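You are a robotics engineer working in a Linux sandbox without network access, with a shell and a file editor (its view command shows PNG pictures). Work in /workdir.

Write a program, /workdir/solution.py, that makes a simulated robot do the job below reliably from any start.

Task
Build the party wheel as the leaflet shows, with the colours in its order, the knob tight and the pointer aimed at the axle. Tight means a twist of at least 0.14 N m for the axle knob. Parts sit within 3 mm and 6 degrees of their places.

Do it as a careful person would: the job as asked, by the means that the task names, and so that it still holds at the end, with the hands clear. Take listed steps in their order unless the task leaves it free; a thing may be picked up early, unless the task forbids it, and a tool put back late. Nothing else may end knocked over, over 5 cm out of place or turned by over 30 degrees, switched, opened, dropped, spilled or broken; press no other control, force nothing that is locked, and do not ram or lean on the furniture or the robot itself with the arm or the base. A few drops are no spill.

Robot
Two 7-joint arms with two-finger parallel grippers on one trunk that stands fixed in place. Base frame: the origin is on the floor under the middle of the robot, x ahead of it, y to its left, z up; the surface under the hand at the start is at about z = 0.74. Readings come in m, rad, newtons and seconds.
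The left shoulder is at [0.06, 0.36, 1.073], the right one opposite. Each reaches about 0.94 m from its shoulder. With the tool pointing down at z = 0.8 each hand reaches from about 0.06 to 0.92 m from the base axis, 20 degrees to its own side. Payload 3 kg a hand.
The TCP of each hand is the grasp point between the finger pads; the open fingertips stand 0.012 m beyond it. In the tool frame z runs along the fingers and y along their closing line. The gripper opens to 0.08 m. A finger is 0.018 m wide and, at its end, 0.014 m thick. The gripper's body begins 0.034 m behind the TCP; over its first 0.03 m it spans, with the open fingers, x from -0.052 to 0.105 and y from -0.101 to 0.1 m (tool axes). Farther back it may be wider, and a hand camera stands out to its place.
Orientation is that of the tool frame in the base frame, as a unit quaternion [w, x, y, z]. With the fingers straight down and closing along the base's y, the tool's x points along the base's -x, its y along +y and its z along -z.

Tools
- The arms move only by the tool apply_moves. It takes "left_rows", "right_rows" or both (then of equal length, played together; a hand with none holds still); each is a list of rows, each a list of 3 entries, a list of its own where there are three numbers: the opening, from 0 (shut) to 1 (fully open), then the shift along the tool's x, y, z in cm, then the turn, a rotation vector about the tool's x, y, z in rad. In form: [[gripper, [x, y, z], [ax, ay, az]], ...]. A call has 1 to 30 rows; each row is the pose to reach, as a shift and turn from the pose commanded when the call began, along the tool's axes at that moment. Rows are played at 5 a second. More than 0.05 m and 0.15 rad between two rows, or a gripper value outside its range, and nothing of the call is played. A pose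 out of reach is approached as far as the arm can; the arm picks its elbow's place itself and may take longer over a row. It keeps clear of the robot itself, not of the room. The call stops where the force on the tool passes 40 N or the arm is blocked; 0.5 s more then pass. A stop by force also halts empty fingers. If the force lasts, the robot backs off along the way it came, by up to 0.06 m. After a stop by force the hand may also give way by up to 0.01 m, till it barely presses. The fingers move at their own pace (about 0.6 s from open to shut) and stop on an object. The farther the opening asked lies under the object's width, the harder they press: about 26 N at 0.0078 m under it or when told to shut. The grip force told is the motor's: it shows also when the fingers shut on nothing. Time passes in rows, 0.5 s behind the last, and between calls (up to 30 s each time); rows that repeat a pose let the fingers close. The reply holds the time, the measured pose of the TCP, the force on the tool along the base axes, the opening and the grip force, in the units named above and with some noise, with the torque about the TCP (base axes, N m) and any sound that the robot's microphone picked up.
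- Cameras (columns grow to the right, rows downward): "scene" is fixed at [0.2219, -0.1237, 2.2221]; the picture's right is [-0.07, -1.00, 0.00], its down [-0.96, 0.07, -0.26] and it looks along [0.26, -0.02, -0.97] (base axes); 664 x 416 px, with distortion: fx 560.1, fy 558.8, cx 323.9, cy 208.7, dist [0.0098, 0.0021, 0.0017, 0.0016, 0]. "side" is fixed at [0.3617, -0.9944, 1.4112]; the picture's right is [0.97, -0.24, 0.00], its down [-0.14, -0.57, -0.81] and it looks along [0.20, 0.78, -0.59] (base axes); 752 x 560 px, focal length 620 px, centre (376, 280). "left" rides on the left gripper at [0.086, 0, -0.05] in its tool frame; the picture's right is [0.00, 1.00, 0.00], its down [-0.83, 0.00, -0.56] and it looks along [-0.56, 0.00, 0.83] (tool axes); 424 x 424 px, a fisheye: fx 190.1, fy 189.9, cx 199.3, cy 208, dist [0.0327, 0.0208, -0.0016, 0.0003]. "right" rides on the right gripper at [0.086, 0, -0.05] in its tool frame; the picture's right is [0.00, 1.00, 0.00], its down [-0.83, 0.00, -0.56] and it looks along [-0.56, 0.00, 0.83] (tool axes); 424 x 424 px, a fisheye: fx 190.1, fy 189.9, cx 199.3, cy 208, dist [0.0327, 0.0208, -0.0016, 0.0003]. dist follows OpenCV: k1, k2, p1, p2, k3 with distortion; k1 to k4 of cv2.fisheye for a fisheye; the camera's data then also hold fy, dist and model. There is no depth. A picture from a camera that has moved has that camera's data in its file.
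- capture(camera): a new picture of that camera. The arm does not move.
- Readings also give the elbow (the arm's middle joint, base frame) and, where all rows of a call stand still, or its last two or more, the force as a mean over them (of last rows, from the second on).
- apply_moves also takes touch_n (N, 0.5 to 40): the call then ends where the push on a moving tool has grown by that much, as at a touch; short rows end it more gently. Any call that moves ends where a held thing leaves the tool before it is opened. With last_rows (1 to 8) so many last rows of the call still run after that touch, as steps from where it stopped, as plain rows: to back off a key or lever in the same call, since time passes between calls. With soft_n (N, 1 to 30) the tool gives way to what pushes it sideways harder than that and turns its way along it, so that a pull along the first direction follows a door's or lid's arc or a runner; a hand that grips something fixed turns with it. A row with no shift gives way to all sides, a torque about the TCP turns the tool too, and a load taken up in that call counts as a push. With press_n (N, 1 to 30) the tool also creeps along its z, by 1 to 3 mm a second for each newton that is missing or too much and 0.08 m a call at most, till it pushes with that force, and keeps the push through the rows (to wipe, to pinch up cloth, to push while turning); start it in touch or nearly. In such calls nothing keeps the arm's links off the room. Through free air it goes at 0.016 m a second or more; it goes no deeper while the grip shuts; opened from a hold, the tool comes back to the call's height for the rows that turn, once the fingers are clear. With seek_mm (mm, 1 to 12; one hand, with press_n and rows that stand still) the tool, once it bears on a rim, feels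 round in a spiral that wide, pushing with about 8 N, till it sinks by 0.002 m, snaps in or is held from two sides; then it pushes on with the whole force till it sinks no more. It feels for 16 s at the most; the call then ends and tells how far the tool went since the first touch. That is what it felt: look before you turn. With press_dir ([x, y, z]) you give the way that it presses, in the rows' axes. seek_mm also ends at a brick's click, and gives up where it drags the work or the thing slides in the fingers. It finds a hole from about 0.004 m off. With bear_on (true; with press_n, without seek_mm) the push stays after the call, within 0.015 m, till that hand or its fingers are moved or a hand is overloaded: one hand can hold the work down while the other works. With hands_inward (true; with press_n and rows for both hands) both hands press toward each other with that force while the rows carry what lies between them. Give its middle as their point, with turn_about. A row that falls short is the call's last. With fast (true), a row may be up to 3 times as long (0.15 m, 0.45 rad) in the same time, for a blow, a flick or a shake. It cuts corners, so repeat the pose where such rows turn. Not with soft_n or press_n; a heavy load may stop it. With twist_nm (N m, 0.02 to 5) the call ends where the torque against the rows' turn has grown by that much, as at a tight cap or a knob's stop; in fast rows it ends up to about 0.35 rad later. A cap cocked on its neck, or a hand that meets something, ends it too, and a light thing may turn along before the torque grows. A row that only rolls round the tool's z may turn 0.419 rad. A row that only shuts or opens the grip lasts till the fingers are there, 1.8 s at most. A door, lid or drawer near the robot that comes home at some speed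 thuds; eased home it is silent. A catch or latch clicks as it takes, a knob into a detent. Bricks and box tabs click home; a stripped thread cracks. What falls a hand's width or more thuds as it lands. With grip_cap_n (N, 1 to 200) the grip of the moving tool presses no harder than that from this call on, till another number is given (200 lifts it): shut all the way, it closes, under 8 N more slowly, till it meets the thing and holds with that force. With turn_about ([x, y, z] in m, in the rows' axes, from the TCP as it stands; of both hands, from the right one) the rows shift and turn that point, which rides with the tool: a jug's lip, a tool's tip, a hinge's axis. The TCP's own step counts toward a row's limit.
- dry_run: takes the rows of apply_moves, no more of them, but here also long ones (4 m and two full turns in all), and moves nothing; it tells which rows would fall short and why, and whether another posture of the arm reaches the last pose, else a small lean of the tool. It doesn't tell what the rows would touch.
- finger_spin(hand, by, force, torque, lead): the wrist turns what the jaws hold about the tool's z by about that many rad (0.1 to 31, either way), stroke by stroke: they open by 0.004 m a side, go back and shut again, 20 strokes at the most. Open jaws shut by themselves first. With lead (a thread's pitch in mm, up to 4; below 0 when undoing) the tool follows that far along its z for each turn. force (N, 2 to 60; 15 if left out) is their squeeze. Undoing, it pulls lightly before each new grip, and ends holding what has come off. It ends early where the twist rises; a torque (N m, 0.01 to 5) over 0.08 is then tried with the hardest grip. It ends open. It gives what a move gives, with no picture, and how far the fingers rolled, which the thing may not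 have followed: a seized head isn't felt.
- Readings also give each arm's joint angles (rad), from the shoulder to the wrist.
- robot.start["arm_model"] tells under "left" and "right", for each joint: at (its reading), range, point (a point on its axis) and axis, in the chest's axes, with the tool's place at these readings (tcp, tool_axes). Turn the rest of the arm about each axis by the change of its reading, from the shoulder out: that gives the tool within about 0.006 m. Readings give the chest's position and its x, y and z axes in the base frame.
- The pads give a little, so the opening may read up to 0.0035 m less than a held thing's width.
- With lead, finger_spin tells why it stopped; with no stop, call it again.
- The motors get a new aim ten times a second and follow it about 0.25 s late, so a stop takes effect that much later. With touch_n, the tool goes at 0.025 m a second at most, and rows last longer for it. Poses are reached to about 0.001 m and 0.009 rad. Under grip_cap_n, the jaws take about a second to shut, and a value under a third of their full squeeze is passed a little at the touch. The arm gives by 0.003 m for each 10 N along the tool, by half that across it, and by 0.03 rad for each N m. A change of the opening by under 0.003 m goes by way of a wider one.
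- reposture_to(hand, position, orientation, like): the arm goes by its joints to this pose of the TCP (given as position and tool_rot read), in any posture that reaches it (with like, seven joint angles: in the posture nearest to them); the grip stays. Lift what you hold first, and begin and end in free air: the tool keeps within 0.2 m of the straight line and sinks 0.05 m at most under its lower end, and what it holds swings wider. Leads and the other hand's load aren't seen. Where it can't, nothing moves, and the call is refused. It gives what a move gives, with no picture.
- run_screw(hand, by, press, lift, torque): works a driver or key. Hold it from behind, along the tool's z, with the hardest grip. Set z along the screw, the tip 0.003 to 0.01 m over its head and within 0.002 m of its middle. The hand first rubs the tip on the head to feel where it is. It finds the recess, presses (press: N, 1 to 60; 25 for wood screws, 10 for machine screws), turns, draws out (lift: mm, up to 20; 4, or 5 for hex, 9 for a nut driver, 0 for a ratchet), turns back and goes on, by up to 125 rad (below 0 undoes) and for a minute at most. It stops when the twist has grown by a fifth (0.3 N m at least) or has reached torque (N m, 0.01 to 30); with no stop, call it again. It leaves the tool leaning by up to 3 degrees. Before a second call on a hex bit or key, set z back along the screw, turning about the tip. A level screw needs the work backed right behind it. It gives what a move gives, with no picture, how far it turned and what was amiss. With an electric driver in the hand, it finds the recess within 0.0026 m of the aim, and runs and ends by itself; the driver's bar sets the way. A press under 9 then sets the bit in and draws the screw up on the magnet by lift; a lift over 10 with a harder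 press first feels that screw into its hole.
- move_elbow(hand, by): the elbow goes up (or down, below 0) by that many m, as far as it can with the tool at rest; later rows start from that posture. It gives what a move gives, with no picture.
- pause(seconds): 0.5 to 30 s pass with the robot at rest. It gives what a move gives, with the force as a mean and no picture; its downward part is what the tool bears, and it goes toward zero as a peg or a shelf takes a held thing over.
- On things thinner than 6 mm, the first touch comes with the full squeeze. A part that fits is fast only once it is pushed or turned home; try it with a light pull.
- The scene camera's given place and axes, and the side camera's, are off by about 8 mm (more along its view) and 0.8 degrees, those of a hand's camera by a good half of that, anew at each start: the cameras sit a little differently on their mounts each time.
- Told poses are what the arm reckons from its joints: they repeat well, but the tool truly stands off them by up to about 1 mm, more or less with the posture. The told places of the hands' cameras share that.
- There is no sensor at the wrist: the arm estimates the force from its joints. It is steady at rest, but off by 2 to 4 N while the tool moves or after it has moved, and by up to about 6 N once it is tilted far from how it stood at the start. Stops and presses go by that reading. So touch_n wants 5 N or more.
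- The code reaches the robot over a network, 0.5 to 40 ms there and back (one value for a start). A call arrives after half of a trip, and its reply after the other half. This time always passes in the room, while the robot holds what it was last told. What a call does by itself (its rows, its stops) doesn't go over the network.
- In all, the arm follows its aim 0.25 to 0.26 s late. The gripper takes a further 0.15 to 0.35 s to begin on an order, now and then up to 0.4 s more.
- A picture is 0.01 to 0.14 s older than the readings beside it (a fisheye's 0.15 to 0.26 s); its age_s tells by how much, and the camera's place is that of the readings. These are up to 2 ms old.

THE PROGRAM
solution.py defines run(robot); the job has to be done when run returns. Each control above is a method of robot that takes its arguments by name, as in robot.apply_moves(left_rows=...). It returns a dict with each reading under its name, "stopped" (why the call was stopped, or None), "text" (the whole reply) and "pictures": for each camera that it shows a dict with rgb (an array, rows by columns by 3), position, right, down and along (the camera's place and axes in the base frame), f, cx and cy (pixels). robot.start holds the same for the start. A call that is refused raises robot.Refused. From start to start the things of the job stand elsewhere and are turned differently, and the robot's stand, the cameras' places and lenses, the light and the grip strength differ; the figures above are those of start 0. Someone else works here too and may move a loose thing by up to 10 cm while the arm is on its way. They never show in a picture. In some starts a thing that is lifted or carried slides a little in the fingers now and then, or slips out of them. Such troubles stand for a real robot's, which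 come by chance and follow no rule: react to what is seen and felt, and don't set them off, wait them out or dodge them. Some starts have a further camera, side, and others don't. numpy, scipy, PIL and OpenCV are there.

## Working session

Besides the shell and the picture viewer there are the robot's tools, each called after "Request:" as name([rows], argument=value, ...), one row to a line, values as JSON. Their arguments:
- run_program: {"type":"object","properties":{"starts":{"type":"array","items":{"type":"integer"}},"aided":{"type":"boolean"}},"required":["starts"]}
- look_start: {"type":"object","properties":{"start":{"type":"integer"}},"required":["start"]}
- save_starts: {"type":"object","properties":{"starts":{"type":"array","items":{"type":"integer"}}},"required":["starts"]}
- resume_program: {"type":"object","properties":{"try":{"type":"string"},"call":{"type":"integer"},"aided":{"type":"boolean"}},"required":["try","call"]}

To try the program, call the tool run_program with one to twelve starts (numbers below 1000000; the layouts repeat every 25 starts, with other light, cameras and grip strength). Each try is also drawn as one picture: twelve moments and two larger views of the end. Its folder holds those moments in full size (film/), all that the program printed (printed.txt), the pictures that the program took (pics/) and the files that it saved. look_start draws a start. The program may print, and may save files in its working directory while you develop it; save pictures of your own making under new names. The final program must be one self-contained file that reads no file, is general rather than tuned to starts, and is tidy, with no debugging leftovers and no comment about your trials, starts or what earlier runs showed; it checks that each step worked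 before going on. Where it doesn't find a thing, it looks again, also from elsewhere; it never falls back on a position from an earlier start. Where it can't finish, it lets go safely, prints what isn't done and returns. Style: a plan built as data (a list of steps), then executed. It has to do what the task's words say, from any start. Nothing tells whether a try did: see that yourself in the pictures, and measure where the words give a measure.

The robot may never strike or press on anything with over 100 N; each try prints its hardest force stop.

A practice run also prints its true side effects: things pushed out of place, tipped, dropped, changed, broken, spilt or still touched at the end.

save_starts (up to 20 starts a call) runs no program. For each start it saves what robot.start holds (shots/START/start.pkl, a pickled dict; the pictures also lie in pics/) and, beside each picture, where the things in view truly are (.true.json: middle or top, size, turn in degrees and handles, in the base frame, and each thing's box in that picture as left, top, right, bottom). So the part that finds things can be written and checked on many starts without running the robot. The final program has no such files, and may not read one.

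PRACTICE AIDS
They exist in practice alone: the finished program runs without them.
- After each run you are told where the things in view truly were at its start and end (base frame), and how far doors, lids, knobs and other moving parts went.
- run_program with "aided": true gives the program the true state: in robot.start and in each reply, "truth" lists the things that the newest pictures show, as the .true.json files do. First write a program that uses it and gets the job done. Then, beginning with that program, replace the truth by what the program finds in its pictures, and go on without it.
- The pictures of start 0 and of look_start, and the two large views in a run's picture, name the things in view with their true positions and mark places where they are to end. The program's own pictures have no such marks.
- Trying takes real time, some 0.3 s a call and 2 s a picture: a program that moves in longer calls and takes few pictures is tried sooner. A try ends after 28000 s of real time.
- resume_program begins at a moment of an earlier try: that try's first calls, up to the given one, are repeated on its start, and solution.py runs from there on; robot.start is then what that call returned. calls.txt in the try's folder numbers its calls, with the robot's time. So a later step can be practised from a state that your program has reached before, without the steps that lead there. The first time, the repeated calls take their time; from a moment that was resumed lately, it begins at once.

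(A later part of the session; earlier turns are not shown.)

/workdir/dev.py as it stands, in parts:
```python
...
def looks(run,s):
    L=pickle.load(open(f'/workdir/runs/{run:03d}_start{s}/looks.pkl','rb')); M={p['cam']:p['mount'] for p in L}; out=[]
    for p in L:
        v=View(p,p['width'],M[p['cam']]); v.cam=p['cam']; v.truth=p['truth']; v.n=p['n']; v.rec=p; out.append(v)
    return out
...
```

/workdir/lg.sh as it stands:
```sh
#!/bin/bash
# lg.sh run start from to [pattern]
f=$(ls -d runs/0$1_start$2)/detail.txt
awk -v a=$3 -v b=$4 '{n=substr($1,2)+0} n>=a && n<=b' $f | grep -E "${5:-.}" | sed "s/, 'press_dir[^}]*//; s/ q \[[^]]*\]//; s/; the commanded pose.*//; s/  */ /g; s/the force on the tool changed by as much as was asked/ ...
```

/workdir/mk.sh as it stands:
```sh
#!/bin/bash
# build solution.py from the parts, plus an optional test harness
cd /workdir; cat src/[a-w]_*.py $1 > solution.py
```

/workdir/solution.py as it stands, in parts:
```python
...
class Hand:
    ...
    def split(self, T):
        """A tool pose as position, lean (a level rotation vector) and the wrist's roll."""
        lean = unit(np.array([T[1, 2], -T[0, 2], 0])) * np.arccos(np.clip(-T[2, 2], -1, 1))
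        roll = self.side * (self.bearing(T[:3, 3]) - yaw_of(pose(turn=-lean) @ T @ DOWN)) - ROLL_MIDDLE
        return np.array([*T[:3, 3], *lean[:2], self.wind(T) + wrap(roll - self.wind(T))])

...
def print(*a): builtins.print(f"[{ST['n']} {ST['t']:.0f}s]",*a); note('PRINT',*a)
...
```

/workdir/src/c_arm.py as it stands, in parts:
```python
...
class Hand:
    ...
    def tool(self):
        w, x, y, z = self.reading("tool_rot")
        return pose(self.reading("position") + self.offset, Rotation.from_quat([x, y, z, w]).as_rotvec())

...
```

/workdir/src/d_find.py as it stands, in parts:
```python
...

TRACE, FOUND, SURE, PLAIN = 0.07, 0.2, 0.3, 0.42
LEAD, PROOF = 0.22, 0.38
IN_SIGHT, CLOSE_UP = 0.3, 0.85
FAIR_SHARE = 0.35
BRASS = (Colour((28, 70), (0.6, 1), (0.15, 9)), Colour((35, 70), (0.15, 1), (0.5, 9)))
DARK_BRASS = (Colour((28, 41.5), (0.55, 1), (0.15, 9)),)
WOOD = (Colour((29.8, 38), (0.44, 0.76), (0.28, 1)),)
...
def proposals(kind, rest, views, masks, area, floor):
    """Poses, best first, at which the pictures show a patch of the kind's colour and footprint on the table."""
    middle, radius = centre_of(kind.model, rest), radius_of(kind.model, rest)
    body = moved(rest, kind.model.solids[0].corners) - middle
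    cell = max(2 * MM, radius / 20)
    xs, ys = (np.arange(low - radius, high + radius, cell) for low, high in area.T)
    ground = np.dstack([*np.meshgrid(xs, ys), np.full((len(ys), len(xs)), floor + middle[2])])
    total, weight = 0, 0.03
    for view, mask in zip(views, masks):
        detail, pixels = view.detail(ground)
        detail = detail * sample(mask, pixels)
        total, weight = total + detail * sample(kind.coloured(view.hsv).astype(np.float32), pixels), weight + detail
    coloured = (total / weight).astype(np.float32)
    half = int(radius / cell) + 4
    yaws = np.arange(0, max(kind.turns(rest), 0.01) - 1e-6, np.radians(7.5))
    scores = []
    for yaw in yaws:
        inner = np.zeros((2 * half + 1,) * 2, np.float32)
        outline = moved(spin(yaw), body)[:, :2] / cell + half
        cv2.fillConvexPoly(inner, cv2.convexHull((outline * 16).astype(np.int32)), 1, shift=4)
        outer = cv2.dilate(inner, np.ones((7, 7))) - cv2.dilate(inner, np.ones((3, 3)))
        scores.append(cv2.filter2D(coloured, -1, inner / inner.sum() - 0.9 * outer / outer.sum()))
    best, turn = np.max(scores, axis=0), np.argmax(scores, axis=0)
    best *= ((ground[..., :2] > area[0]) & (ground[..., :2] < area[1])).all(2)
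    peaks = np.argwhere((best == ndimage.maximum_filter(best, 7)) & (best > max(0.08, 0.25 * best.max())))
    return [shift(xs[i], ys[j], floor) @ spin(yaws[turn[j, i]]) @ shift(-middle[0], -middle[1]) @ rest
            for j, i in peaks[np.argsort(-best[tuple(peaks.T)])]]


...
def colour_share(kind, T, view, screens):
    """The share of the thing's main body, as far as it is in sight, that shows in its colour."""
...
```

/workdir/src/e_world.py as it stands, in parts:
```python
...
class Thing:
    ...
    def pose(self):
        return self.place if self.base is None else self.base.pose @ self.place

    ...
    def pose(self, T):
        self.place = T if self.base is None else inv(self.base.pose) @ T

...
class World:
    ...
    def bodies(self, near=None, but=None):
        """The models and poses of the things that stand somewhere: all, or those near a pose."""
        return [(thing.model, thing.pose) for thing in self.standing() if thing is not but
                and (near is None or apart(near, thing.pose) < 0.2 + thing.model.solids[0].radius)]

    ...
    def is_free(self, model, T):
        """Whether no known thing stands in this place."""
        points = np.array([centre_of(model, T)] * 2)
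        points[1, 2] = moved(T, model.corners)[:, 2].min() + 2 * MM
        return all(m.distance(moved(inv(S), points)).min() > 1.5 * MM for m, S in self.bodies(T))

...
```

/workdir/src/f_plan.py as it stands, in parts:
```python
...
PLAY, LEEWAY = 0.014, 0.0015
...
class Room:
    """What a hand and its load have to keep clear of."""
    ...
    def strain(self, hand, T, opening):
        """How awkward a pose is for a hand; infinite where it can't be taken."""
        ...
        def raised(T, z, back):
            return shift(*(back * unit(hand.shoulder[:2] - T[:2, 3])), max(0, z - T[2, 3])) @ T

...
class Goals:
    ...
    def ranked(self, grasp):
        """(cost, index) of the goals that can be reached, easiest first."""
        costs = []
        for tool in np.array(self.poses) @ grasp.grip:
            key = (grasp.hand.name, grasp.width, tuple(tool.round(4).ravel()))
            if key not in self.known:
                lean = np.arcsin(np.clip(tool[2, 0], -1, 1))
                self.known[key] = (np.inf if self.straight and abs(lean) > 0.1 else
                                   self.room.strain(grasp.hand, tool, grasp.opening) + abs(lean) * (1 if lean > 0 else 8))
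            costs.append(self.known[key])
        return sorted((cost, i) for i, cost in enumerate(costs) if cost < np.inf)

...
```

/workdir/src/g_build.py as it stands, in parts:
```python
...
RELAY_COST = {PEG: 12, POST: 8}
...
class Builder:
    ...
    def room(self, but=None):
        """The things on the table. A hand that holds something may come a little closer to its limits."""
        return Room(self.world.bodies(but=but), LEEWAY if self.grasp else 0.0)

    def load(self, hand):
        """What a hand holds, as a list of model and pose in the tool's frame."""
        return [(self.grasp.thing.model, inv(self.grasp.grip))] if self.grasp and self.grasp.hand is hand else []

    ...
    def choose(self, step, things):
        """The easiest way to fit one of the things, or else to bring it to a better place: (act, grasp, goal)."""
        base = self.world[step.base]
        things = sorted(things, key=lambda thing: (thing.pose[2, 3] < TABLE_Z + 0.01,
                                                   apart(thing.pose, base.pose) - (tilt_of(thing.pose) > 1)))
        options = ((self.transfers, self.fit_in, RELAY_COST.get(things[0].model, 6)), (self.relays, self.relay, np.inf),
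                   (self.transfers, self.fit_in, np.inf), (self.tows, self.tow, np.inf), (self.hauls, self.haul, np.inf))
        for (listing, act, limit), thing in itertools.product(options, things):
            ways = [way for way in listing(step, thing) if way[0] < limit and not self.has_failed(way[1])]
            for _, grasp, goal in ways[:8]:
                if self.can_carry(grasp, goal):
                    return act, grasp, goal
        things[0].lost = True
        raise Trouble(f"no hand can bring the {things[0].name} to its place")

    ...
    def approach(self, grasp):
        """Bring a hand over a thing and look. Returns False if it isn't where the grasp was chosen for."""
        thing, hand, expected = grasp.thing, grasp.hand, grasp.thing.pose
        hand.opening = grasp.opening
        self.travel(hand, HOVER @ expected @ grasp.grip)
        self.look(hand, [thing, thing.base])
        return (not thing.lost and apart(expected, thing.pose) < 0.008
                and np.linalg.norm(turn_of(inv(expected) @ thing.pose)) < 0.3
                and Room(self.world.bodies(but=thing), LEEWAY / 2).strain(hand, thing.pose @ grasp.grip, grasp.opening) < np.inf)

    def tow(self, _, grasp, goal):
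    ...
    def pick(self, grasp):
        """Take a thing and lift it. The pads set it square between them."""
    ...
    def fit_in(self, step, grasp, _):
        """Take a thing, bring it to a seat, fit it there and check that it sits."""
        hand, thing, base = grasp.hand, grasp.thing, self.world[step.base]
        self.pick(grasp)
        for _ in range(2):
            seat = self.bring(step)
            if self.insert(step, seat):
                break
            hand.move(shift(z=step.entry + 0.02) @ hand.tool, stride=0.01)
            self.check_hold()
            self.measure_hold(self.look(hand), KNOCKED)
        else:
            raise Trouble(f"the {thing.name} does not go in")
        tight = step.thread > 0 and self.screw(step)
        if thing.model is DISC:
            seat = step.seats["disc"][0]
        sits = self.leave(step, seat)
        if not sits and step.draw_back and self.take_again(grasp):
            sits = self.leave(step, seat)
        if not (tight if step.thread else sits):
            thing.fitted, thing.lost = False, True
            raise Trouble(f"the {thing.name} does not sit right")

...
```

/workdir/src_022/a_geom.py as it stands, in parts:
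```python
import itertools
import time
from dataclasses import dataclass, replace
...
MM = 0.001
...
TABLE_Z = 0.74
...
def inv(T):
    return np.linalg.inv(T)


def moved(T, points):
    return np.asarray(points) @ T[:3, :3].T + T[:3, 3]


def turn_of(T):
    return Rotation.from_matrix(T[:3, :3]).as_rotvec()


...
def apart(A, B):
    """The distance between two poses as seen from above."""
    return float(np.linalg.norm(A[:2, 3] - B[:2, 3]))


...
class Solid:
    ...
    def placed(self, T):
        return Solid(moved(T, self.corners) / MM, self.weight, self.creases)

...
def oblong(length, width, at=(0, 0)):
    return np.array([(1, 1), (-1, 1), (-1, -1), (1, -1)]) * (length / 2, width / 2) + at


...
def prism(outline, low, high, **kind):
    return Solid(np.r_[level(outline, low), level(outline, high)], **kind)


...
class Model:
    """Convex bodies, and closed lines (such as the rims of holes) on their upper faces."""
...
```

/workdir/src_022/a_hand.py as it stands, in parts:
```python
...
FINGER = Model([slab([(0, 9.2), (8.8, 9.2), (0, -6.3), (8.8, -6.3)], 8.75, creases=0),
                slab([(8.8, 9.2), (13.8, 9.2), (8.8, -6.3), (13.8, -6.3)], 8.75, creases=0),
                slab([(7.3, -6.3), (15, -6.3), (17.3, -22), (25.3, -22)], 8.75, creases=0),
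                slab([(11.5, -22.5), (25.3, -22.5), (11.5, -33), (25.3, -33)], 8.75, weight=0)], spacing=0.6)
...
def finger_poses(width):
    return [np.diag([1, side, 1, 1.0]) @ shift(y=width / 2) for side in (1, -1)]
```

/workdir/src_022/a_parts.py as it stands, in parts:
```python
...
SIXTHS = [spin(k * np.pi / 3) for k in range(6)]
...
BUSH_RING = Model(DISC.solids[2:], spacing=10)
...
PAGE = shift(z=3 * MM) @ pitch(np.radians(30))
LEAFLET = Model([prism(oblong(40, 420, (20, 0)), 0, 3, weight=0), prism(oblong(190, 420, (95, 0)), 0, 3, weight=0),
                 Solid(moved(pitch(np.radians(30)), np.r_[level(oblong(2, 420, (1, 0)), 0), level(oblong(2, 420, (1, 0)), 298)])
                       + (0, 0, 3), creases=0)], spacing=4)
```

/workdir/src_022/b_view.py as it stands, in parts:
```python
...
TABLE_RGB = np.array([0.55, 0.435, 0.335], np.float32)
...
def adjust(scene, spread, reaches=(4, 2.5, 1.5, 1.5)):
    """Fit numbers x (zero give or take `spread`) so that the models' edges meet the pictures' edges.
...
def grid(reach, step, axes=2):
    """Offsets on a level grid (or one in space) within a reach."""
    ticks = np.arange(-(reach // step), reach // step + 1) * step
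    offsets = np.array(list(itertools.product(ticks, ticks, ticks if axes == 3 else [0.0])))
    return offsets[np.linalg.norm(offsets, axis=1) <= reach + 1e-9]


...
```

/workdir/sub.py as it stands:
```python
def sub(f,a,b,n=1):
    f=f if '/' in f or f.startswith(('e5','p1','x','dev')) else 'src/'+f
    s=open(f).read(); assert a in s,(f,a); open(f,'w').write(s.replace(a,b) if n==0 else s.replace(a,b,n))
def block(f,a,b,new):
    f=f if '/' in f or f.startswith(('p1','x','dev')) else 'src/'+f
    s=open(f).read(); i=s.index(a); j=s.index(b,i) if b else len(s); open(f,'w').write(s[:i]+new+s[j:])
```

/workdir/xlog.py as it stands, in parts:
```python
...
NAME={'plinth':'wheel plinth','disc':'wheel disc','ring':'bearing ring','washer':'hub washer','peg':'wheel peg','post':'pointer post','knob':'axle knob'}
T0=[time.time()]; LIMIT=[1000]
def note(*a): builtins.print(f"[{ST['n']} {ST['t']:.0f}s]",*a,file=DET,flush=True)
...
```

Request:
resume_program(try="022_start153", call=369, aided=true)

```text
start 153: the program ran to its end; ended at 814 s after 20 calls; force stops 0; side effects: none; picture: runs/026_start153/film.png
truly, at the start (base frame, m): wheel plinth middle [0.56, -0.113, 0.78], turned 78.0 degrees; bearing ring middle [0.917, 0.169, 0.745], turned -170.0 degrees; wheel disc middle [0.572, 0.151, 0.758], turned 1.0 degrees; red wedge middle [0.598, -0.32, 0.751], turned 140.0 degrees; wheel peg middle [0.684, 0.284, 0.756], turned -39.0 degrees; yellow wedge middle [0.485, -0.482, 0.751], turned -117.0 degrees; wheel peg middle [0.52, 0.312, 0.756], turned -61.0 degrees; blue wedge middle [0.704, -0.518, 0.751], turned -83.0 degrees; wheel peg middle [0.704, -0.036, 0.756], turned 83.0 degrees; orange wedge middle [0.38, -0.21, 0.751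], turned 90.0 degrees; wheel peg middle [0.682, 0.011, 0.756], turned -44.0 degrees; green wedge middle [0.865, -0.52, 0.751], turned 144.0 degrees; wheel peg middle [0.712, 0.023, 0.756], turned -83.0 degrees; purple wedge middle [0.675, -0.661, 0.751], turned -156.0 degrees; wheel peg middle [0.702, 0.12, 0.756], turned 86.0 degrees; hub washer middle [0.806, -0.12, 0.744], turned 87.0 degrees
truly, at the end (base frame, m): wheel plinth middle [0.56, -0.115, 0.78], turned 78.0 degrees; wheel disc middle [0.554, -0.145, 0.786], turned -43.0 degrees; red wedge middle [0.601, -0.156, 0.788], turned 77.0 degrees; wheel peg middle [0.466, -0.171, 0.793], turned -108.0 degrees; yellow wedge middle [0.587, -0.11, 0.788], turned 137.0 degrees; wheel peg middle [0.621, -0.208, 0.793], turned -165.0 degrees; blue wedge middle [0.54, -0.099, 0.788], turned -163.0 degrees; wheel peg middle [0.575, -0.055, 0.793], turned 88.0 degrees; orange wedge middle [0.506, -0.133, 0.788], turned -103.0 degrees; wheel peg middle [0.532, -0.235, 0.793], turned -27.0 degrees; green wedge middle [0.52, -0.18, 0.788], turned -43.0 degrees; wheel peg middle [0.641, -0.118, 0.793], turned -95.0 degrees; purple wedge middle [0.567, -0.191, 0.788], turned 16.0 degrees; wheel peg middle [0.486, -0.082, 0.793], turned 60.0 degrees; hub washer middle [0.553, -0.145, 0.808], turned 134.0 degrees; pointer post middle [0.58, -0.02, 0.793], turned -102.0 degrees
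[387 808s] The party wheel is built.
[389 814s] cpu 3
```

```bash
cd /workdir; W=150 ./lg.sh 26 153 383 900 | head -50
```

```text
[383 803s] r 9 {'touch_n': 6} [580.4 -20.6 93.4] F [-0.7 0.9 4.1] w 19.1 
[383 803s] insert True
[384 805s] r 5 [579. -22.8 93.5] F [-0.1 2.7 4.6] w 19.1 
[385 806s] r 1 [578.9 -22.8 93.7] F [ 0.7 1.5 -0.2] w 34.0 
[386 808s] r 4 [578.6 -23.4 141. ] F [-1. 0.9 -1. ] w 34.0 
[387 808s] look right disc s-1.00 d0.2/0.0 err[-0.3 1. 0. ] tilt 0
[387 808s] SITS pointer True 0.41/0.7 0.41/0.7 
[387 808s] PRINT The party wheel is built.
[388 810s] r 4 [578.2 -22.9 190.8] F [-0.3 2.6 -0.8] w 34.0 
[389 814s] r 16 [ 440.4 -621.1 288.9] F [-0.5 0.2 0.2] w 34.0 
[389 814s] PRINT cpu 3
```

```bash
cd /workdir && ./mk.sh && cat > lint.py <<'E'
import ast,re,collections
s=open('solution.py').read(); t=ast.parse(s)
cnt=collections.Counter(re.findall(r'\w+',s))
names=[]
for n in ast.walk(t):
    if isinstance(n,(ast.FunctionDef,ast.ClassDef)): names.append(n.name)
    if isinstance(n,(ast.Import,ast.ImportFrom)): names+=[a.name for a in n.names]
for n in t.body:
    if isinstance(n,ast.Assign): names+=[x.id for x in ast.walk(n.targets[0]) if isinstance(x,ast.Name)]
print('unused',[n for n in names if cnt[n]<2])
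for f in ast.walk(t):
    if isinstance(f,ast.FunctionDef):
        loads={x.id for x in ast.walk(f) if isinstance(x,ast.Name) and isinstance(x.ctx,ast.Load)}
        stores={x.id for x in ast.walk(f) if isinstance(x,ast.Name) and isinstance(x.ctx,ast.Store)}|{a.arg for a in f.args.args}
        u=stores-loads-{'_','self'}
        if u: print(f.name,u)
import builtins
top={n for n in names}|set(dir(builtins))|{'np'}
allst={x.id for x in ast.walk(t) if isinstance(x,ast.Name) and isinstance(x.ctx,ast.Store)}|{a.arg for x in ast.walk(t) if isinstance(x,ast.arguments) for a in x.args+x.kwonlyargs+[v for v in (x.vararg,x.kwarg) if v]}|{x.name for x in ast.walk(t) if isinstance(x,ast.ExceptHandler)}
print('undefined',{x.id for x in ast.walk(t) if isinstance(x,ast.Name) and isinstance(x.ctx,ast.Load)}-top-allst)
for i,l in enumerate(s.split('\n')):
    if len(l)>120: print(i+1,len(l),l)
E
python lint.py; grep -n "#" solution.py | grep -v "# ----"
```

```text
unused ['numpy', '__getitem__']
fit_in {'base'}
undefined set()
261 128                  Solid(moved(pitch(np.radians(30)), np.r_[level(oblong(2, 420, (1, 0)), 0), level(oblong(2, 420, (1, 0)), 298)])
328 122         return self.centre + self.focus * points[..., :2] * (angle * np.polyval(self.bend, angle ** 2) / aside)[..., None]
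345 121         points = moved(inv(self.camera), (grid(0.28, 0.008) + (0.58, self.tool[1, 3], TABLE_Z)).clip(None, (1, 0.42, 1)))
408 122         across = np.maximum(0, xx * normals[:, 0] ** 2 + 2 * xy * normals[:, 0] * normals[:, 1] + yy * normals[:, 1] ** 2)
919 123     x, _ = adjust(lambda x: [(view, FINGER, inv(pose(x) @ rough) @ F, ()) for F in finger_poses(view.width)], [2 * MM] * 3)
1006 123         return bodies + ([(BUSH_RING, self["disc"].pose)] if thing.kind.colours is BRASS and not self["disc"].lost else [])
1026 122                     poses = (T for T in proposals(kind, rest, views, masks, area, TABLE_Z) if self.is_free(kind.model, T))
1031 125                 if thing and min(finding.score, finding.certainty + 0.15) > least and self.is_free(kind.model, finding.pose):
1069 122         """Check each thing in sight against a new view. Those in `exact` are measured anew even if they haven't moved."""
1104 122         screens = screens + [(thing.model, thing.pose) for thing in self.things if thing.fitted and thing.base is not disc
1113 127         shown = [sum(colour_share(wedge.kind, T @ sixth @ wedge.place, view, screens) for wedge in wedges) for sixth in SIXTHS]
1236 123         return (max(0, 1 - slack / 0.05) ** 2 * 2 + max(0, 1 - body / 0.02) ** 2 * 3 + max(0, 1 - fingers / 0.008) ** 2 * 2
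1250 124         options = [[goal]] + [[raised(start, z, 0), raised(start, z, back), raised(goal, z, back), raised(goal, z, 0), goal]
1378 122                                    self.room.strain(grasp.hand, tool, grasp.opening) + abs(lean) * (1 if lean > 0 else 8))
1423 122     """A step of the leaflet. `seats` gives each part's possible poses in the frame of the base; heights are over them."""
1591 121                    (self.transfers, self.fit_in, np.inf), (self.tows, self.tow, np.inf), (self.hauls, self.haul, np.inf))
1621 121         wheel = [world["plinth"], world["disc"]] + [part for part in world.things if part.fitted and part.name != "disc"]
1650 129                 and Room(self.world.bodies(but=thing), LEEWAY / 2).strain(hand, thing.pose @ grasp.grip, grasp.opening) < np.inf)
1192:# For each part: the point between the pads, and its width for each turn of the hand (mm and degrees).
1417:# How far a thing may go aside, sag and tip between the pads.
```

```bash
cd /workdir && export OMP_NUM_THREADS=1 && cat > ed.py <<'E'
from sub import sub, block
sub('a_geom.py','import itertools\n','''"""Builds the party wheel.

The hand cameras find the parts by fitting simple models to the pictures' edges. The leaflet's steps are then
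worked through as a list: take a part, see how it sits in the fingers, fit it, and look whether it sits right.
"""
import itertools
''')
block('a_parts.py','LEAFLET = Model(',None,'''LEAFLET = Model([prism(oblong(40, 420, (20, 0)), 0, 3, weight=0), prism(oblong(190, 420, (95, 0)), 0, 3, weight=0),
                 prism(oblong(2, 420, (1, 0)), 0, 298, creases=0).placed(PAGE)], spacing=4)
''')
sub('b_view.py','''        return self.centre + self.focus * points[..., :2] * (angle * np.polyval(self.bend, angle ** 2) / aside)[..., None]
''','''        bent = angle * np.polyval(self.bend, angle ** 2)
        return self.centre + self.focus * points[..., :2] * (bent / aside)[..., None]
''')
sub('b_view.py','''        points = moved(inv(self.camera), (grid(0.28, 0.008) + (0.58, self.tool[1, 3], TABLE_Z)).clip(None, (1, 0.42, 1)))
''','''        below = (grid(0.28, 0.008) + (0.58, self.tool[1, 3], TABLE_Z)).clip(None, (1, 0.42, 1))
        points = moved(inv(self.camera), below)
''')
sub('b_view.py','''        across = np.maximum(0, xx * normals[:, 0] ** 2 + 2 * xy * normals[:, 0] * normals[:, 1] + yy * normals[:, 1] ** 2)
''','''        nx, ny = normals.T
        across = np.maximum(0, xx * nx ** 2 + 2 * xy * nx * ny + yy * ny ** 2)
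''')
sub('b_view.py','''np.float32)


TABLE_RGB''','''np.float32)
TABLE_RGB''')
sub('d_find.py','''    x, _ = adjust(lambda x: [(view, FINGER, inv(pose(x) @ rough) @ F, ()) for F in finger_poses(view.width)], [2 * MM] * 3)
''','''    fingers = finger_poses(view.width)
    x, _ = adjust(lambda x: [(view, FINGER, inv(pose(x) @ rough) @ F, ()) for F in fingers], [2 * MM] * 3)
''')
sub('d_find.py','''TRACE, FOUND, SURE, PLAIN =''','''# Levels of a finding's score, of a fallen thing's plainness, and of how well a place is in sight.
TRACE, FOUND, SURE, PLAIN =''')
sub('d_find.py','''FAIR_SHARE = 0.35
''','''FAIR_SHARE = 0.35

''')
sub('e_world.py','''        return bodies + ([(BUSH_RING, self["disc"].pose)] if thing.kind.colours is BRASS and not self["disc"].lost else [])
''','''        if thing.kind.colours is BRASS and not self["disc"].lost:
            bodies.append((BUSH_RING, self["disc"].pose))
        return bodies
''')
sub('e_world.py','''                    poses = (T for T in proposals(kind, rest, views, masks, area, TABLE_Z) if self.is_free(kind.model, T))
''','''                    poses = proposals(kind, rest, views, masks, area, TABLE_Z)
                    poses = filter(partial(self.is_free, kind.model), poses)
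''')
sub('e_world.py','''                if thing and min(finding.score, finding.certainty + 0.15) > least and self.is_free(kind.model, finding.pose):''','''                good = min(finding.score, finding.certainty + 0.15) > least
                if thing and good and self.is_free(kind.model, finding.pose):''')
sub('e_world.py','''"""Check each thing in sight against a new view. Those in `exact` are measured anew even if they haven't moved."""''','''"""Check each thing in sight against a new view. Those in `exact` are measured anew in any case."""''')
sub('e_world.py','''        screens = screens + [(thing.model, thing.pose) for thing in self.things if thing.fitted and thing.base is not disc
                             and thing.name in ("post", "pointer")]
''','''        screens = screens + [(thing.model, thing.pose) for thing in (self["post"], self["pointer"]) if thing.fitted]
''')
sub('e_world.py','''        shown = [sum(colour_share(wedge.kind, T @ sixth @ wedge.place, view, screens) for wedge in wedges) for sixth in SIXTHS]
''','''        shown = [sum(colour_share(wedge.kind, T @ sixth @ wedge.place, view, screens) for wedge in wedges)
                 for sixth in SIXTHS]
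''')
sub('f_plan.py','''        return (max(0, 1 - slack / 0.05) ** 2 * 2 + max(0, 1 - body / 0.02) ** 2 * 3 + max(0, 1 - fingers / 0.008) ** 2 * 2
                + (wind / 2.5) ** 4 + 3 * max(0, across - 0.1) + 10 * slack * max(0, outward))
''','''        tightness = np.maximum(0, 1 - np.array([slack / 0.05, body / 0.02, fingers / 0.008])) ** 2
        return tightness @ (2, 3, 2) + (wind / 2.5) ** 4 + 3 * max(0, across - 0.1) + 10 * slack * max(0, outward)
''')
sub('f_plan.py','''        options = [[goal]] + [[raised(start, z, 0), raised(start, z, back), raised(goal, z, back), raised(goal, z, 0), goal]
                              for back in (0, 0.1) for z in (top, top + 0.04, top + 0.1)]
        for stations in options:
''','''        detours = [[raised(start, z, 0), raised(start, z, back), raised(goal, z, back), raised(goal, z, 0), goal]
                   for back in (0, 0.1) for z in (top, top + 0.04, top + 0.1)]
        for stations in [[goal], *detours]:
''')
sub('f_plan.py','''                self.known[key] = (np.inf if self.straight and abs(lean) > 0.1 else
                                   self.room.strain(grasp.hand, tool, grasp.opening) + abs(lean) * (1 if lean > 0 else 8))
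''','''                self.known[key] = (np.inf if self.straight and abs(lean) > 0.1 else
                                   self.room.strain(grasp.hand, tool, grasp.opening) + max(lean, -8 * lean))
''')
sub('g_build.py','''    """A step of the leaflet. `seats` gives each part's possible poses in the frame of the base; heights are over them."""
''','''    """A step of the leaflet. `seats` gives each part's possible poses in the frame of the thing named as base.

    Heights over the seat: at `entry` the part meets its mate, at `let_go` it is let go, below `loose_from` it
    slides home by itself, and `thread` is the way that it is screwed down. `dodge` keeps it off its neighbours on
    the way down, and `draw_back` sets a mate upright that has play; both go along the seat's x.
    """
''')
sub('g_build.py','''        options = ((self.transfers, self.fit_in, RELAY_COST.get(things[0].model, 6)), (self.relays, self.relay, np.inf),
                   (self.transfers, self.fit_in, np.inf), (self.tows, self.tow, np.inf), (self.hauls, self.haul, np.inf))
''','''        options = ((self.transfers, self.fit_in, RELAY_COST.get(things[0].model, 6)),
                   (self.relays, self.relay, np.inf),
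                   (self.transfers, self.fit_in, np.inf),
                   (self.tows, self.tow, np.inf),
                   (self.hauls, self.haul, np.inf))
''')
sub('g_build.py','''        wheel = [world["plinth"], world["disc"]] + [part for part in world.things if part.fitted and part.name != "disc"]
''','''        wheel = [world["plinth"], world["disc"]]
        wheel += [part for part in world.things if part.fitted and part not in wheel]
''')
sub('g_build.py','''        return (not thing.lost and apart(expected, thing.pose) < 0.008
                and np.linalg.norm(turn_of(inv(expected) @ thing.pose)) < 0.3
                and Room(self.world.bodies(but=thing), LEEWAY / 2).strain(hand, thing.pose @ grasp.grip, grasp.opening) < np.inf)
''','''        room = Room(self.world.bodies(but=thing), LEEWAY / 2)
        return (not thing.lost and apart(expected, thing.pose) < 0.008
                and np.linalg.norm(turn_of(inv(expected) @ thing.pose)) < 0.3
                and room.strain(hand, thing.pose @ grasp.grip, grasp.opening) < np.inf)
''')
sub('g_build.py','''        hand, thing, base = grasp.hand, grasp.thing, self.world[step.base]
        self.pick(grasp)''','''        hand, thing = grasp.hand, grasp.thing
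        self.pick(grasp)''')
E
python - <<'E'
from dev import *
import pickle; pickle.dump(LEAFLET.corners,open('/tmp/lf.pkl','wb'))
E
python ed.py; ./mk.sh; python lint.py; cat > chk.py <<'E'
"""last true state of the fitted parts in aided runs"""
import pickle,sys,glob,numpy as np
for d in sorted(sum((glob.glob(f'runs/{a}*') for a in sys.argv[1:]),[])):
    L=pickle.load(open(d+'/looks.pkl','rb'))
    for p in L[::-1]:
        T=p['truth']; P=[x for x in T if x['name']=='wheel peg']; D=[x for x in T if x['name']=='wheel disc']; Wd=[x for x in T if 'wedge' in x['name']]
        if len(P)==6 and D and len(Wd)==6: break
    else: print(d,'none'); continue
    c=np.array(D[0]['centre']); r=lambda x: round(1000*np.linalg.norm((x['centre']-c)[:2]))
    print(d[5:],p['n'],'/',L[-1]['n'],'disc',D[0]['tilt'],'peg tilt',[x['tilt'] for x in P],'r',[r(x) for x in P],'z',[round(1000*x['centre'][2]-790) for x in P],'wedge',[x['tilt'] for x in Wd],[round(1000*x['centre'][2]-780) for x in Wd])
E
python chk.py 021 022; python - <<'E'
from dev import *
import pickle; print(np.abs(np.sort(LEAFLET.corners,0)-np.sort(pickle.load(open('/tmp/lf.pkl','rb')),0)).max())
E
```

```text
unused ['numpy', '__getitem__']
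undefined set()
021_start110 350 / 350 disc 0 peg tilt [0, 0, 0, 0, 0, 0] r [92, 91, 91, 92, 92, 92] z [3, 3, 3, 3, 3, 3] wedge [0, 0, 0, 0, 0, 0] [8, 8, 8, 8, 8, 8]
021_start130 362 / 362 disc 0 peg tilt [0, 0, 0, 0, 0, 0] r [92, 92, 92, 92, 92, 91] z [3, 3, 3, 3, 3, 3] wedge [0, 0, 0, 0, 0, 0] [8, 8, 8, 8, 8, 8]
021_start138 362 / 362 disc 0 peg tilt [0, 90, 0, 0, 0, 0] r [92, 236, 92, 92, 91, 92] z [3, -44, 4, 3, 3, 3] wedge [0, 0, 0, 0, 0, 0] [8, 8, 8, 8, 8, 8]
021_start149 459 / 459 disc 0 peg tilt [0, 0, 0, 0, 0, 0] r [91, 92, 92, 93, 92, 92] z [3, 3, 3, 3, 3, 3] wedge [0, 0, 0, 0, 0, 0] [8, 8, 8, 8, 8, 8]
022_start153 502 / 502 disc 0 peg tilt [0, 0, 0, 0, 0, 0] r [91, 92, 92, 92, 92, 92] z [3, 3, 3, 3, 3, 3] wedge [0, 0, 6, 0, 0, 0] [8, 8, 11, 8, 8, 8]
022_start159 379 / 379 disc 0 peg tilt [0, 0, 0, 0, 0, 0] r [92, 92, 93, 91, 92, 91] z [3, 3, 3, 3, 3, 3] wedge [0, 0, 0, 0, 0, 0] [8, 8, 8, 8, 8, 8]
022_start162 513 / 513 disc 0 peg tilt [90, 0, 0, 0, 0, 0] r [289, 92, 92, 92, 91, 93] z [-44, 3, 3, 3, 3, 3] wedge [0, 0, 0, 0, 0, 0] [8, 8, 8, 8, 8, 8]
022_start168 386 / 386 disc 0 peg tilt [0, 0, 0, 0, 0, 0] r [92, 92, 92, 93, 93, 93] z [3, 3, 3, 3, 3, 3] wedge [0, 0, 0, 0, 0, 0] [8, 8, 8, 8, 8, 8]
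022_start171 389 / 389 disc 0 peg tilt [0, 0, 0, 0, 0, 0] r [91, 92, 92, 91, 93, 92] z [3, 3, 3, 3, 3, 3] wedge [0, 0, 0, 0, 0, 0] [8, 8, 8, 8, 8, 8]
022_start173 385 / 385 disc 0 peg tilt [0, 0, 0, 0, 0, 0] r [91, 92, 91, 92, 92, 92] z [3, 3, 3, 3, 3, 3] wedge [0, 0, 0, 0, 0, 0] [8, 8, 8, 8, 8, 8]
2.7755575615628914e-17
```

```bash
cd /workdir && export OMP_NUM_THREADS=1 && sed -i 's/LIMIT=\[1000\]/LIMIT=[2100]/' xlog.py && ./mk.sh xlog.py && (timeout 200 python p1.py 102 104 112 2>&1 | tail -30)
```

```text
102 sim 357 cpu 11 peg:l+15/1.4 peg:l+15/1.1 poin:r+15/1.2
104 sim 372 cpu 14 peg:l+15/0.9 peg:l+15/0.9 peg:l+25/1.8
112 sim 375 cpu 12 peg:l+55/6.4 peg:l+25/2.1 poin:r-15/2.0
```

Request:
run_program(starts=[202,204,206,207,211,214], aided=true)

```text
start 202: the program ran to its end; ended at 785 s after 384 calls; force stops 0; side effects: none; picture: runs/027_start202/film.png
truly, at the start (base frame, m): wheel plinth middle [0.577, 0.048, 0.78], turned -67.0 degrees; bearing ring middle [0.785, 0.211, 0.745], turned -133.0 degrees; wheel disc middle [0.564, 0.411, 0.758], turned -108.0 degrees; red wedge middle [0.38, -0.07, 0.751], turned -110.0 degrees; wheel peg middle [0.664, 0.212, 0.756], turned 159.0 degrees; yellow wedge middle [0.45, -0.182, 0.751], turned -46.0 degrees; wheel peg middle [0.732, 0.324, 0.756], turned -32.0 degrees; blue wedge middle [0.725, -0.22, 0.751], turned -10.0 degrees; wheel peg middle [0.424, 0.162, 0.756], turned -163.0 degrees; orange wedge middle [0.474, -0.413, 0.751], turned 20.0 degrees; wheel peg middle [0.868, 0.352, 0.756], turned -33.0 degrees; green wedge middle [0.634, -0.317, 0.751], turned 9.0 degrees; wheel peg middle [0.732, 0.156, 0.756], turned 136.0 degrees; purple wedge middle [0.607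, -0.19, 0.751], turned -1.0 degrees; wheel peg middle [0.856, 0.424, 0.756], turned -118.0 degrees; hub washer middle [0.795, 0.119, 0.744], turned 136.0 degrees
truly, at the end (base frame, m): wheel plinth middle [0.576, 0.048, 0.78], turned -67.0 degrees; bearing ring middle [0.564, 0.077, 0.763], turned 145.0 degrees; wheel disc middle [0.565, 0.077, 0.786], turned -127.0 degrees; red wedge middle [0.521, 0.058, 0.788], turned -67.0 degrees; wheel peg middle [0.51, 0.004, 0.793], turned 169.0 degrees; yellow wedge middle [0.559, 0.03, 0.788], turned -7.0 degrees; wheel peg middle [0.62, 0.151, 0.793], turned -99.0 degrees; blue wedge middle [0.603, 0.048, 0.788], turned 53.0 degrees; wheel peg middle [0.601, -0.007, 0.793], turned -171.0 degrees; orange wedge middle [0.61, 0.096, 0.788], turned 113.0 degrees; wheel peg middle [0.656, 0.066, 0.793], turned 51.0 degrees; green wedge middle [0.57, 0.126, 0.788], turned 173.0 degrees; wheel peg middle [0.528, 0.162, 0.793], turned 85.0 degrees; purple wedge middle [0.526, 0.106, 0.788], turned -126.0 degrees; wheel peg middle [0.473, 0.088, 0.793], turned -64.0 degrees; hub washer middle [0.565, 0.076, 0.808], turned 99.0 degrees
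[382 778s] The party wheel is built.
[384 785s] cpu 114

start 204: the program ran to its end; ended at 776 s after 384 calls; force stops 0; side effects: none; picture: runs/027_start204/film.png
truly, at the start (base frame, m): wheel plinth middle [0.511, -0.116, 0.78], turned 63.0 degrees; bearing ring middle [0.671, -0.264, 0.745], turned 18.0 degrees; wheel disc middle [0.495, 0.201, 0.758], turned -74.0 degrees; red wedge middle [0.682, -0.382, 0.751], turned 57.0 degrees; wheel peg middle [0.89, 0.284, 0.756], turned 154.0 degrees; yellow wedge middle [0.582, -0.318, 0.751], turned -100.0 degrees; wheel peg middle [0.709, 0.096, 0.756], turned -179.0 degrees; blue wedge middle [0.821, -0.428, 0.751], turned 63.0 degrees; wheel peg middle [0.661, -0.026, 0.756], turned -62.0 degrees; orange wedge middle [0.446, -0.434, 0.751], turned 15.0 degrees; wheel peg middle [0.844, 0.294, 0.756], turned 65.0 degrees; green wedge middle [0.687, -0.634, 0.751], turned -100.0 degrees; wheel peg middle [0.479, 0.046, 0.756], turned 99.0 degrees; purple wedge middle [0.565, -0.446, 0.751], turned -178.0 degrees; wheel peg middle [0.778, 0.021, 0.756], turned 126.0 degrees; hub washer middle [0.687, -0.138, 0.744], turned -137.0 degrees
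truly, at the end (base frame, m): wheel plinth middle [0.51, -0.117, 0.78], turned 63.0 degrees; bearing ring middle [0.497, -0.144, 0.763], turned 36.0 degrees; wheel disc middle [0.497, -0.144, 0.786], turned -117.0 degrees; red wedge middle [0.541, -0.166, 0.788], turned 63.0 degrees; wheel peg middle [0.547, -0.221, 0.793], turned 171.0 degrees; yellow wedge middle [0.538, -0.117, 0.788], turned 123.0 degrees; wheel peg middle [0.448, -0.066, 0.793], turned 154.0 degrees; blue wedge middle [0.495, -0.095, 0.788], turned -177.0 degrees; wheel peg middle [0.539, -0.062, 0.793], turned -44.0 degrees; orange wedge middle [0.455, -0.122, 0.788], turned -117.0 degrees; wheel peg middle [0.405, -0.148, 0.793], turned 97.0 degrees; green wedge middle [0.457, -0.17, 0.788], turned -57.0 degrees; wheel peg middle [0.455, -0.225, 0.793], turned 76.0 degrees; purple wedge middle [0.499, -0.192, 0.788], turned 3.0 degrees; wheel peg middle [0.589, -0.139, 0.793], turned 172.0 degrees; hub washer middle [0.497, -0.144, 0.808], turned -104.0 degrees
[109 196s] moved red wedge 55 err[  4.  -30.4  -0.1] tilt 0
[112 199s] moved red wedge 32 err[ 0.6  0.9 -0.1] tilt 0
[299 487s] sits peg True 0.48/0.4 0.47/0.5 0.44/0.9 0.44/0.9 err[-0.1 -0.9  0.8] tilt 0
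[382 770s] The party wheel is built.
[384 776s] cpu 111

start 206: the program ran to its end; ended at 828 s after 402 calls; force stops 0; side effects: none; picture: runs/027_start206/film.png
truly, at the start (base frame, m): wheel plinth middle [0.431, -0.148, 0.78], turned -17.0 degrees; bearing ring middle [0.565, -0.333, 0.745], turned -114.0 degrees; wheel disc middle [0.472, 0.207, 0.758], turned 117.0 degrees; red wedge middle [0.568, -0.669, 0.751], turned 3.0 degrees; wheel peg middle [0.729, 0.067, 0.756], turned -26.0 degrees; yellow wedge middle [0.471, -0.378, 0.751], turned 96.0 degrees; wheel peg middle [0.624, 0.047, 0.756], turned -25.0 degrees; blue wedge middle [0.574, -0.544, 0.751], turned 126.0 degrees; wheel peg middle [0.88, 0.184, 0.756], turned 140.0 degrees; orange wedge middle [0.559, -0.431, 0.751], turned -90.0 degrees; wheel peg middle [0.587, -0.089, 0.756], turned -104.0 degrees; green wedge middle [0.712, -0.391, 0.751], turned 118.0 degrees; wheel peg middle [0.678, -0.229, 0.756], turned -147.0 degrees; purple wedge middle [0.796, -0.504, 0.751], turned -68.0 degrees; wheel peg middle [0.634, -0.02, 0.756], turned 45.0 degrees; hub washer middle [0.744, -0.172, 0.744], turned 146.0 degrees
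truly, at the end (base frame, m): wheel plinth middle [0.43, -0.148, 0.78], turned -17.0 degrees; bearing ring middle [0.401, -0.139, 0.763], turned -56.0 degrees; wheel disc middle [0.401, -0.139, 0.786], turned 104.0 degrees; red wedge middle [0.388, -0.185, 0.788], turned -16.0 degrees; wheel peg middle [0.467, -0.075, 0.793], turned -89.0 degrees; yellow wedge middle [0.435, -0.174, 0.788], turned 44.0 degrees; wheel peg middle [0.424, -0.228, 0.793], turned -39.0 degrees; blue wedge middle [0.448, -0.126, 0.788], turned 104.0 degrees; wheel peg middle [0.312, -0.114, 0.793], turned -177.0 degrees; orange wedge middle [0.414, -0.091, 0.788], turned 165.0 degrees; wheel peg middle [0.335, -0.203, 0.793], turned -75.0 degrees; green wedge middle [0.367, -0.104, 0.788], turned -136.0 degrees; wheel peg middle [0.489, -0.164, 0.793], turned 179.0 degrees; purple wedge middle [0.354, -0.151, 0.788], turned -76.0 degrees; wheel peg middle [0.379, -0.05, 0.793], turned 29.0 degrees; hub washer middle [0.401, -0.139, 0.808], turned 161.0 degrees
[115 206s] wedges into the disc: the right arm stopped: stopped in row 10 (right hand): the held thing left the tool; the commanded pose is now the measured one
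[115 206s] wedges into the disc: the green wedge slipped out of the fingers
[118 210s] found green wedge [ 662.3 -355.9    0. ] tilt 0 err[-0.7 -0.9 -0.1] tilt 0
[165 280s] slid purple wedge 2.3 err[-0.2  0.   0.5] tilt 3 vs 3
[185 310s] slid red wedge 2.3 err[ 0.7 -0.6  0.5] tilt 3 vs 3
[259 424s] slid peg 5.1 err[ 1.9 -0.1  0.5] tilt 1 vs 0
[378 787s] pointer onto the post: the right arm stopped: stopped in row 19 (right hand): the held thing left the tool; the commanded pose is now the measured one
[378 787s] pointer onto the post: the pointer slipped out of the fingers
[381 792s] found pointer [ 646.5 -260.8    0. ] tilt 0 
[400 820s] The party wheel is built.
[402 828s] cpu 110

start 207: the program ran to its end; ended at 826 s after 398 calls; force stops 0; side effects: none; picture: runs/027_start207/film.png
truly, at the start (base frame, m): wheel plinth middle [0.563, -0.116, 0.78], turned -94.0 degrees; bearing ring middle [0.764, -0.06, 0.745], turned 133.0 degrees; wheel disc middle [0.604, 0.314, 0.758], turned -30.0 degrees; red wedge middle [0.468, -0.386, 0.751], turned 81.0 degrees; wheel peg middle [0.856, 0.318, 0.756], turned 120.0 degrees; yellow wedge middle [0.704, -0.305, 0.751], turned -103.0 degrees; wheel peg middle [0.485, 0.109, 0.756], turned 166.0 degrees; blue wedge middle [0.7, -0.462, 0.751], turned 179.0 degrees; wheel peg middle [0.579, 0.048, 0.756], turned 159.0 degrees; orange wedge middle [0.613, -0.405, 0.751], turned -93.0 degrees; wheel peg middle [0.701, 0.007, 0.756], turned 126.0 degrees; green wedge middle [0.789, -0.601, 0.751], turned 51.0 degrees; wheel peg middle [0.403, -0.099, 0.756], turned -27.0 degrees; purple wedge middle [0.594, -0.567, 0.751], turned 59.0 degrees; wheel peg middle [0.82, -0.09, 0.756],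 turned 25.0 degrees; hub washer middle [0.486, -0.286, 0.744], turned -50.0 degrees
truly, at the end (base frame, m): wheel plinth middle [0.562, -0.116, 0.78], turned -94.0 degrees; bearing ring middle [0.564, -0.086, 0.763], turned 114.0 degrees; wheel disc middle [0.564, -0.086, 0.786], turned -94.0 degrees; red wedge middle [0.515, -0.082, 0.788], turned -95.0 degrees; wheel peg middle [0.641, -0.138, 0.793], turned 115.0 degrees; yellow wedge middle [0.537, -0.125, 0.788], turned -34.0 degrees; wheel peg middle [0.481, -0.126, 0.793], turned 132.0 degrees; blue wedge middle [0.585, -0.13, 0.788], turned 26.0 degrees; wheel peg middle [0.571, 0.006, 0.793], turned 170.0 degrees; orange wedge middle [0.612, -0.089, 0.788], turned 86.0 degrees; wheel peg middle [0.647, -0.046, 0.793], turned 136.0 degrees; green wedge middle [0.591, -0.045, 0.788], turned 146.0 degrees; wheel peg middle [0.488, -0.034, 0.793], turned -90.0 degrees; purple wedge middle [0.542, -0.041, 0.788], turned -154.0 degrees; wheel peg middle [0.557, -0.178, 0.793], turned -54.0 degrees; hub washer middle [0.564, -0.085, 0.808], turned -39.0 degrees
[143 257s] slid blue wedge 4.3 err[-0.6  1.5 -0.3] tilt 4 vs 8
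[221 383s] slid peg 4.0 err[ 0.7 -0.6 -0.1] tilt 1 vs 8
[396 820s] The party wheel is built.
[398 826s] cpu 110

start 211: the program ran to its end; ended at 873 s after 414 calls; force stops 0; side effects: none; picture: runs/027_start211/film.png
truly, at the start (base frame, m): wheel plinth middle [0.597, -0.014, 0.78], turned -92.0 degrees; bearing ring middle [0.468, 0.053, 0.745], turned 100.0 degrees; wheel disc middle [0.473, 0.305, 0.758], turned -170.0 degrees; red wedge middle [0.866, -0.369, 0.751], turned -4.0 degrees; wheel peg middle [0.858, 0.356, 0.756], turned 169.0 degrees; yellow wedge middle [0.605, -0.295, 0.751], turned 80.0 degrees; wheel peg middle [0.736, 0.143, 0.756], turned 154.0 degrees; blue wedge middle [0.452, -0.483, 0.751], turned 114.0 degrees; wheel peg middle [0.745, 0.049, 0.756], turned 105.0 degrees; orange wedge middle [0.483, -0.316, 0.751], turned -109.0 degrees; wheel peg middle [0.59, 0.13, 0.756], turned 155.0 degrees; green wedge middle [0.74, -0.488, 0.751], turned 158.0 degrees; wheel peg middle [0.736, 0.017, 0.756], turned 47.0 degrees; purple wedge middle [0.572, -0.465, 0.751], turned -114.0 degrees; wheel peg middle [0.712, 0.314, 0.756], turned -166.0 degrees; hub washer middle [0.672, 0.189, 0.744], turned -111.0 degrees
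truly, at the end (base frame, m): wheel plinth middle [0.597, -0.014, 0.78], turned -92.0 degrees; bearing ring middle [0.598, 0.016, 0.763], turned 99.0 degrees; wheel disc middle [0.598, 0.016, 0.786], turned 147.0 degrees; red wedge middle [0.549, 0.019, 0.788], turned -92.0 degrees; wheel peg middle [0.516, -0.026, 0.793], turned -119.0 degrees; yellow wedge middle [0.571, -0.024, 0.788], turned -33.0 degrees; wheel peg middle [0.679, 0.058, 0.793], turned -149.0 degrees; blue wedge middle [0.62, -0.028, 0.788], turned 27.0 degrees; wheel peg middle [0.675, -0.034, 0.793], turned 177.0 degrees; orange wedge middle [0.646, 0.014, 0.788], turned 87.0 degrees; wheel peg middle [0.593, -0.076, 0.793], turned 159.0 degrees; green wedge middle [0.624, 0.057, 0.788], turned 147.0 degrees; wheel peg middle [0.602, 0.108, 0.793], turned 104.0 degrees; purple wedge middle [0.575, 0.061, 0.788], turned -153.0 degrees; wheel peg middle [0.52, 0.066, 0.793], turned 161.0 degrees; hub washer middle [0.598, 0.016, 0.808], turned -114.0 degrees
[202 374s] found peg [590.7 130.9   0. ] tilt 0 err[0.7 0.9 0.4] tilt 0
[223 410s] sits peg True 0.32/0.6 0.38/2.7 0.40/1.1 0.40/1.1 err[ 1.  -0.   0.9] tilt 0
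[382 820s] tow pointer
[393 840s] found pointer [ 810.8 -248.4    0. ] tilt 0 
[412 867s] The party wheel is built.
[414 873s] cpu 139

start 214: the program ran to its end; ended at 225 s after 110 calls; force stops 0; side effects: none; picture: runs/027_start214/film.png
truly, at the start (base frame, m): wheel plinth middle [0.453, 0.025, 0.78], turned 126.0 degrees; bearing ring middle [0.889, 0.35, 0.745], turned -86.0 degrees; wheel disc middle [0.534, 0.286, 0.758], turned -88.0 degrees; red wedge middle [0.691, -0.148, 0.751], turned 111.0 degrees; wheel peg middle [0.714, 0.377, 0.756], turned 121.0 degrees; yellow wedge middle [0.545, -0.191, 0.751], turned -4.0 degrees; wheel peg middle [0.66, 0.035, 0.756], turned -163.0 degrees; blue wedge middle [0.784, -0.42, 0.751], turned -42.0 degrees; wheel peg middle [0.655, -0.031, 0.756], turned 5.0 degrees; orange wedge middle [0.547, -0.314, 0.751], turned -71.0 degrees; wheel peg middle [0.692, -0.003, 0.756], turned -148.0 degrees; green wedge middle [0.644, -0.458, 0.751], turned 107.0 degrees; wheel peg middle [0.723, 0.19, 0.756], turned -11.0 degrees; purple wedge middle [0.443, -0.403, 0.751], turned -68.0 degrees; wheel peg middle [0.83, 0.198, 0.756], turned 111.0 degrees; hub washer middle [0.769, 0.108, 0.744], turned 29.0 degrees
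truly, at the end (base frame, m): wheel plinth middle [0.453, 0.025, 0.78], turned 126.0 degrees; bearing ring middle [0.516, 0.017, 0.763], turned -118.0 degrees; wheel disc middle [0.534, 0.286, 0.758], turned -88.0 degrees; red wedge middle [0.691, -0.148, 0.751], turned 111.0 degrees; wheel peg middle [0.714, 0.377, 0.756], turned 121.0 degrees; yellow wedge middle [0.545, -0.191, 0.751], turned -4.0 degrees; wheel peg middle [0.66, 0.035, 0.756], turned -163.0 degrees; blue wedge middle [0.784, -0.42, 0.751], turned -42.0 degrees; wheel peg middle [0.655, -0.031, 0.756], turned 5.0 degrees; orange wedge middle [0.547, -0.314, 0.751], turned -71.0 degrees; wheel peg middle [0.692, -0.003, 0.756], turned -148.0 degrees; green wedge middle [0.644, -0.458, 0.751], turned 107.0 degrees; wheel peg middle [0.723, 0.19, 0.756], turned -11.0 degrees; purple wedge middle [0.443, -0.403, 0.751], turned -68.0 degrees; wheel peg middle [0.83, 0.198, 0.756], turned 111.0 degrees; hub washer middle [0.769, 0.108, 0.744], turned 29.0 degrees
[32 79s] ring onto the axle: the left arm stopped: stopped in row 19 (left hand): the held thing left the tool; the commanded pose is now the measured one
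[32 79s] ring onto the axle: the ring slipped out of the fingers
[109 217s] Stopped: the ring is not to be found. Not done: ring onto the axle; disc onto the axle; wedges into the disc; pegs into the rim; washer onto the axle; knob screwed tight; post into the socket; pointer onto the post.
[110 225s] cpu 56
```

```bash
cd /workdir; python chk.py 027
```

```text
027_start202 382 / 382 disc 0 peg tilt [0, 0, 0, 0, 0, 0] r [91, 92, 91, 92, 93, 93] z [3, 3, 3, 3, 3, 3] wedge [0, 0, 0, 0, 0, 0] [8, 8, 8, 8, 8, 8]
027_start204 382 / 382 disc 0 peg tilt [0, 0, 0, 0, 0, 0] r [92, 92, 92, 92, 91, 92] z [3, 3, 3, 3, 3, 3] wedge [0, 0, 0, 0, 0, 0] [8, 8, 8, 8, 8, 8]
027_start206 400 / 400 disc 0 peg tilt [0, 0, 0, 0, 0, 0] r [92, 92, 92, 92, 91, 92] z [3, 3, 3, 3, 3, 3] wedge [0, 0, 0, 0, 0, 0] [8, 8, 8, 8, 8, 8]
027_start207 396 / 396 disc 0 peg tilt [0, 0, 0, 0, 0, 0] r [93, 92, 92, 92, 92, 92] z [3, 3, 3, 3, 3, 3] wedge [0, 0, 0, 0, 0, 0] [8, 8, 8, 8, 8, 8]
027_start211 412 / 412 disc 0 peg tilt [0, 0, 0, 0, 0, 0] r [92, 91, 92, 92, 92, 93] z [3, 3, 3, 3, 3, 3] wedge [0, 0, 0, 0, 0, 0] [8, 8, 8, 8, 8, 8]
027_start214 109 / 109 disc 0 peg tilt [0, 0, 0, 0, 0, 0] r [202, 281, 339, 329, 212, 309] z [-34, -34, -34, -34, -34, -34] wedge [0, 0, 0, 0, 0, 0] [-29, -29, -29, -29, -29, -29]
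```

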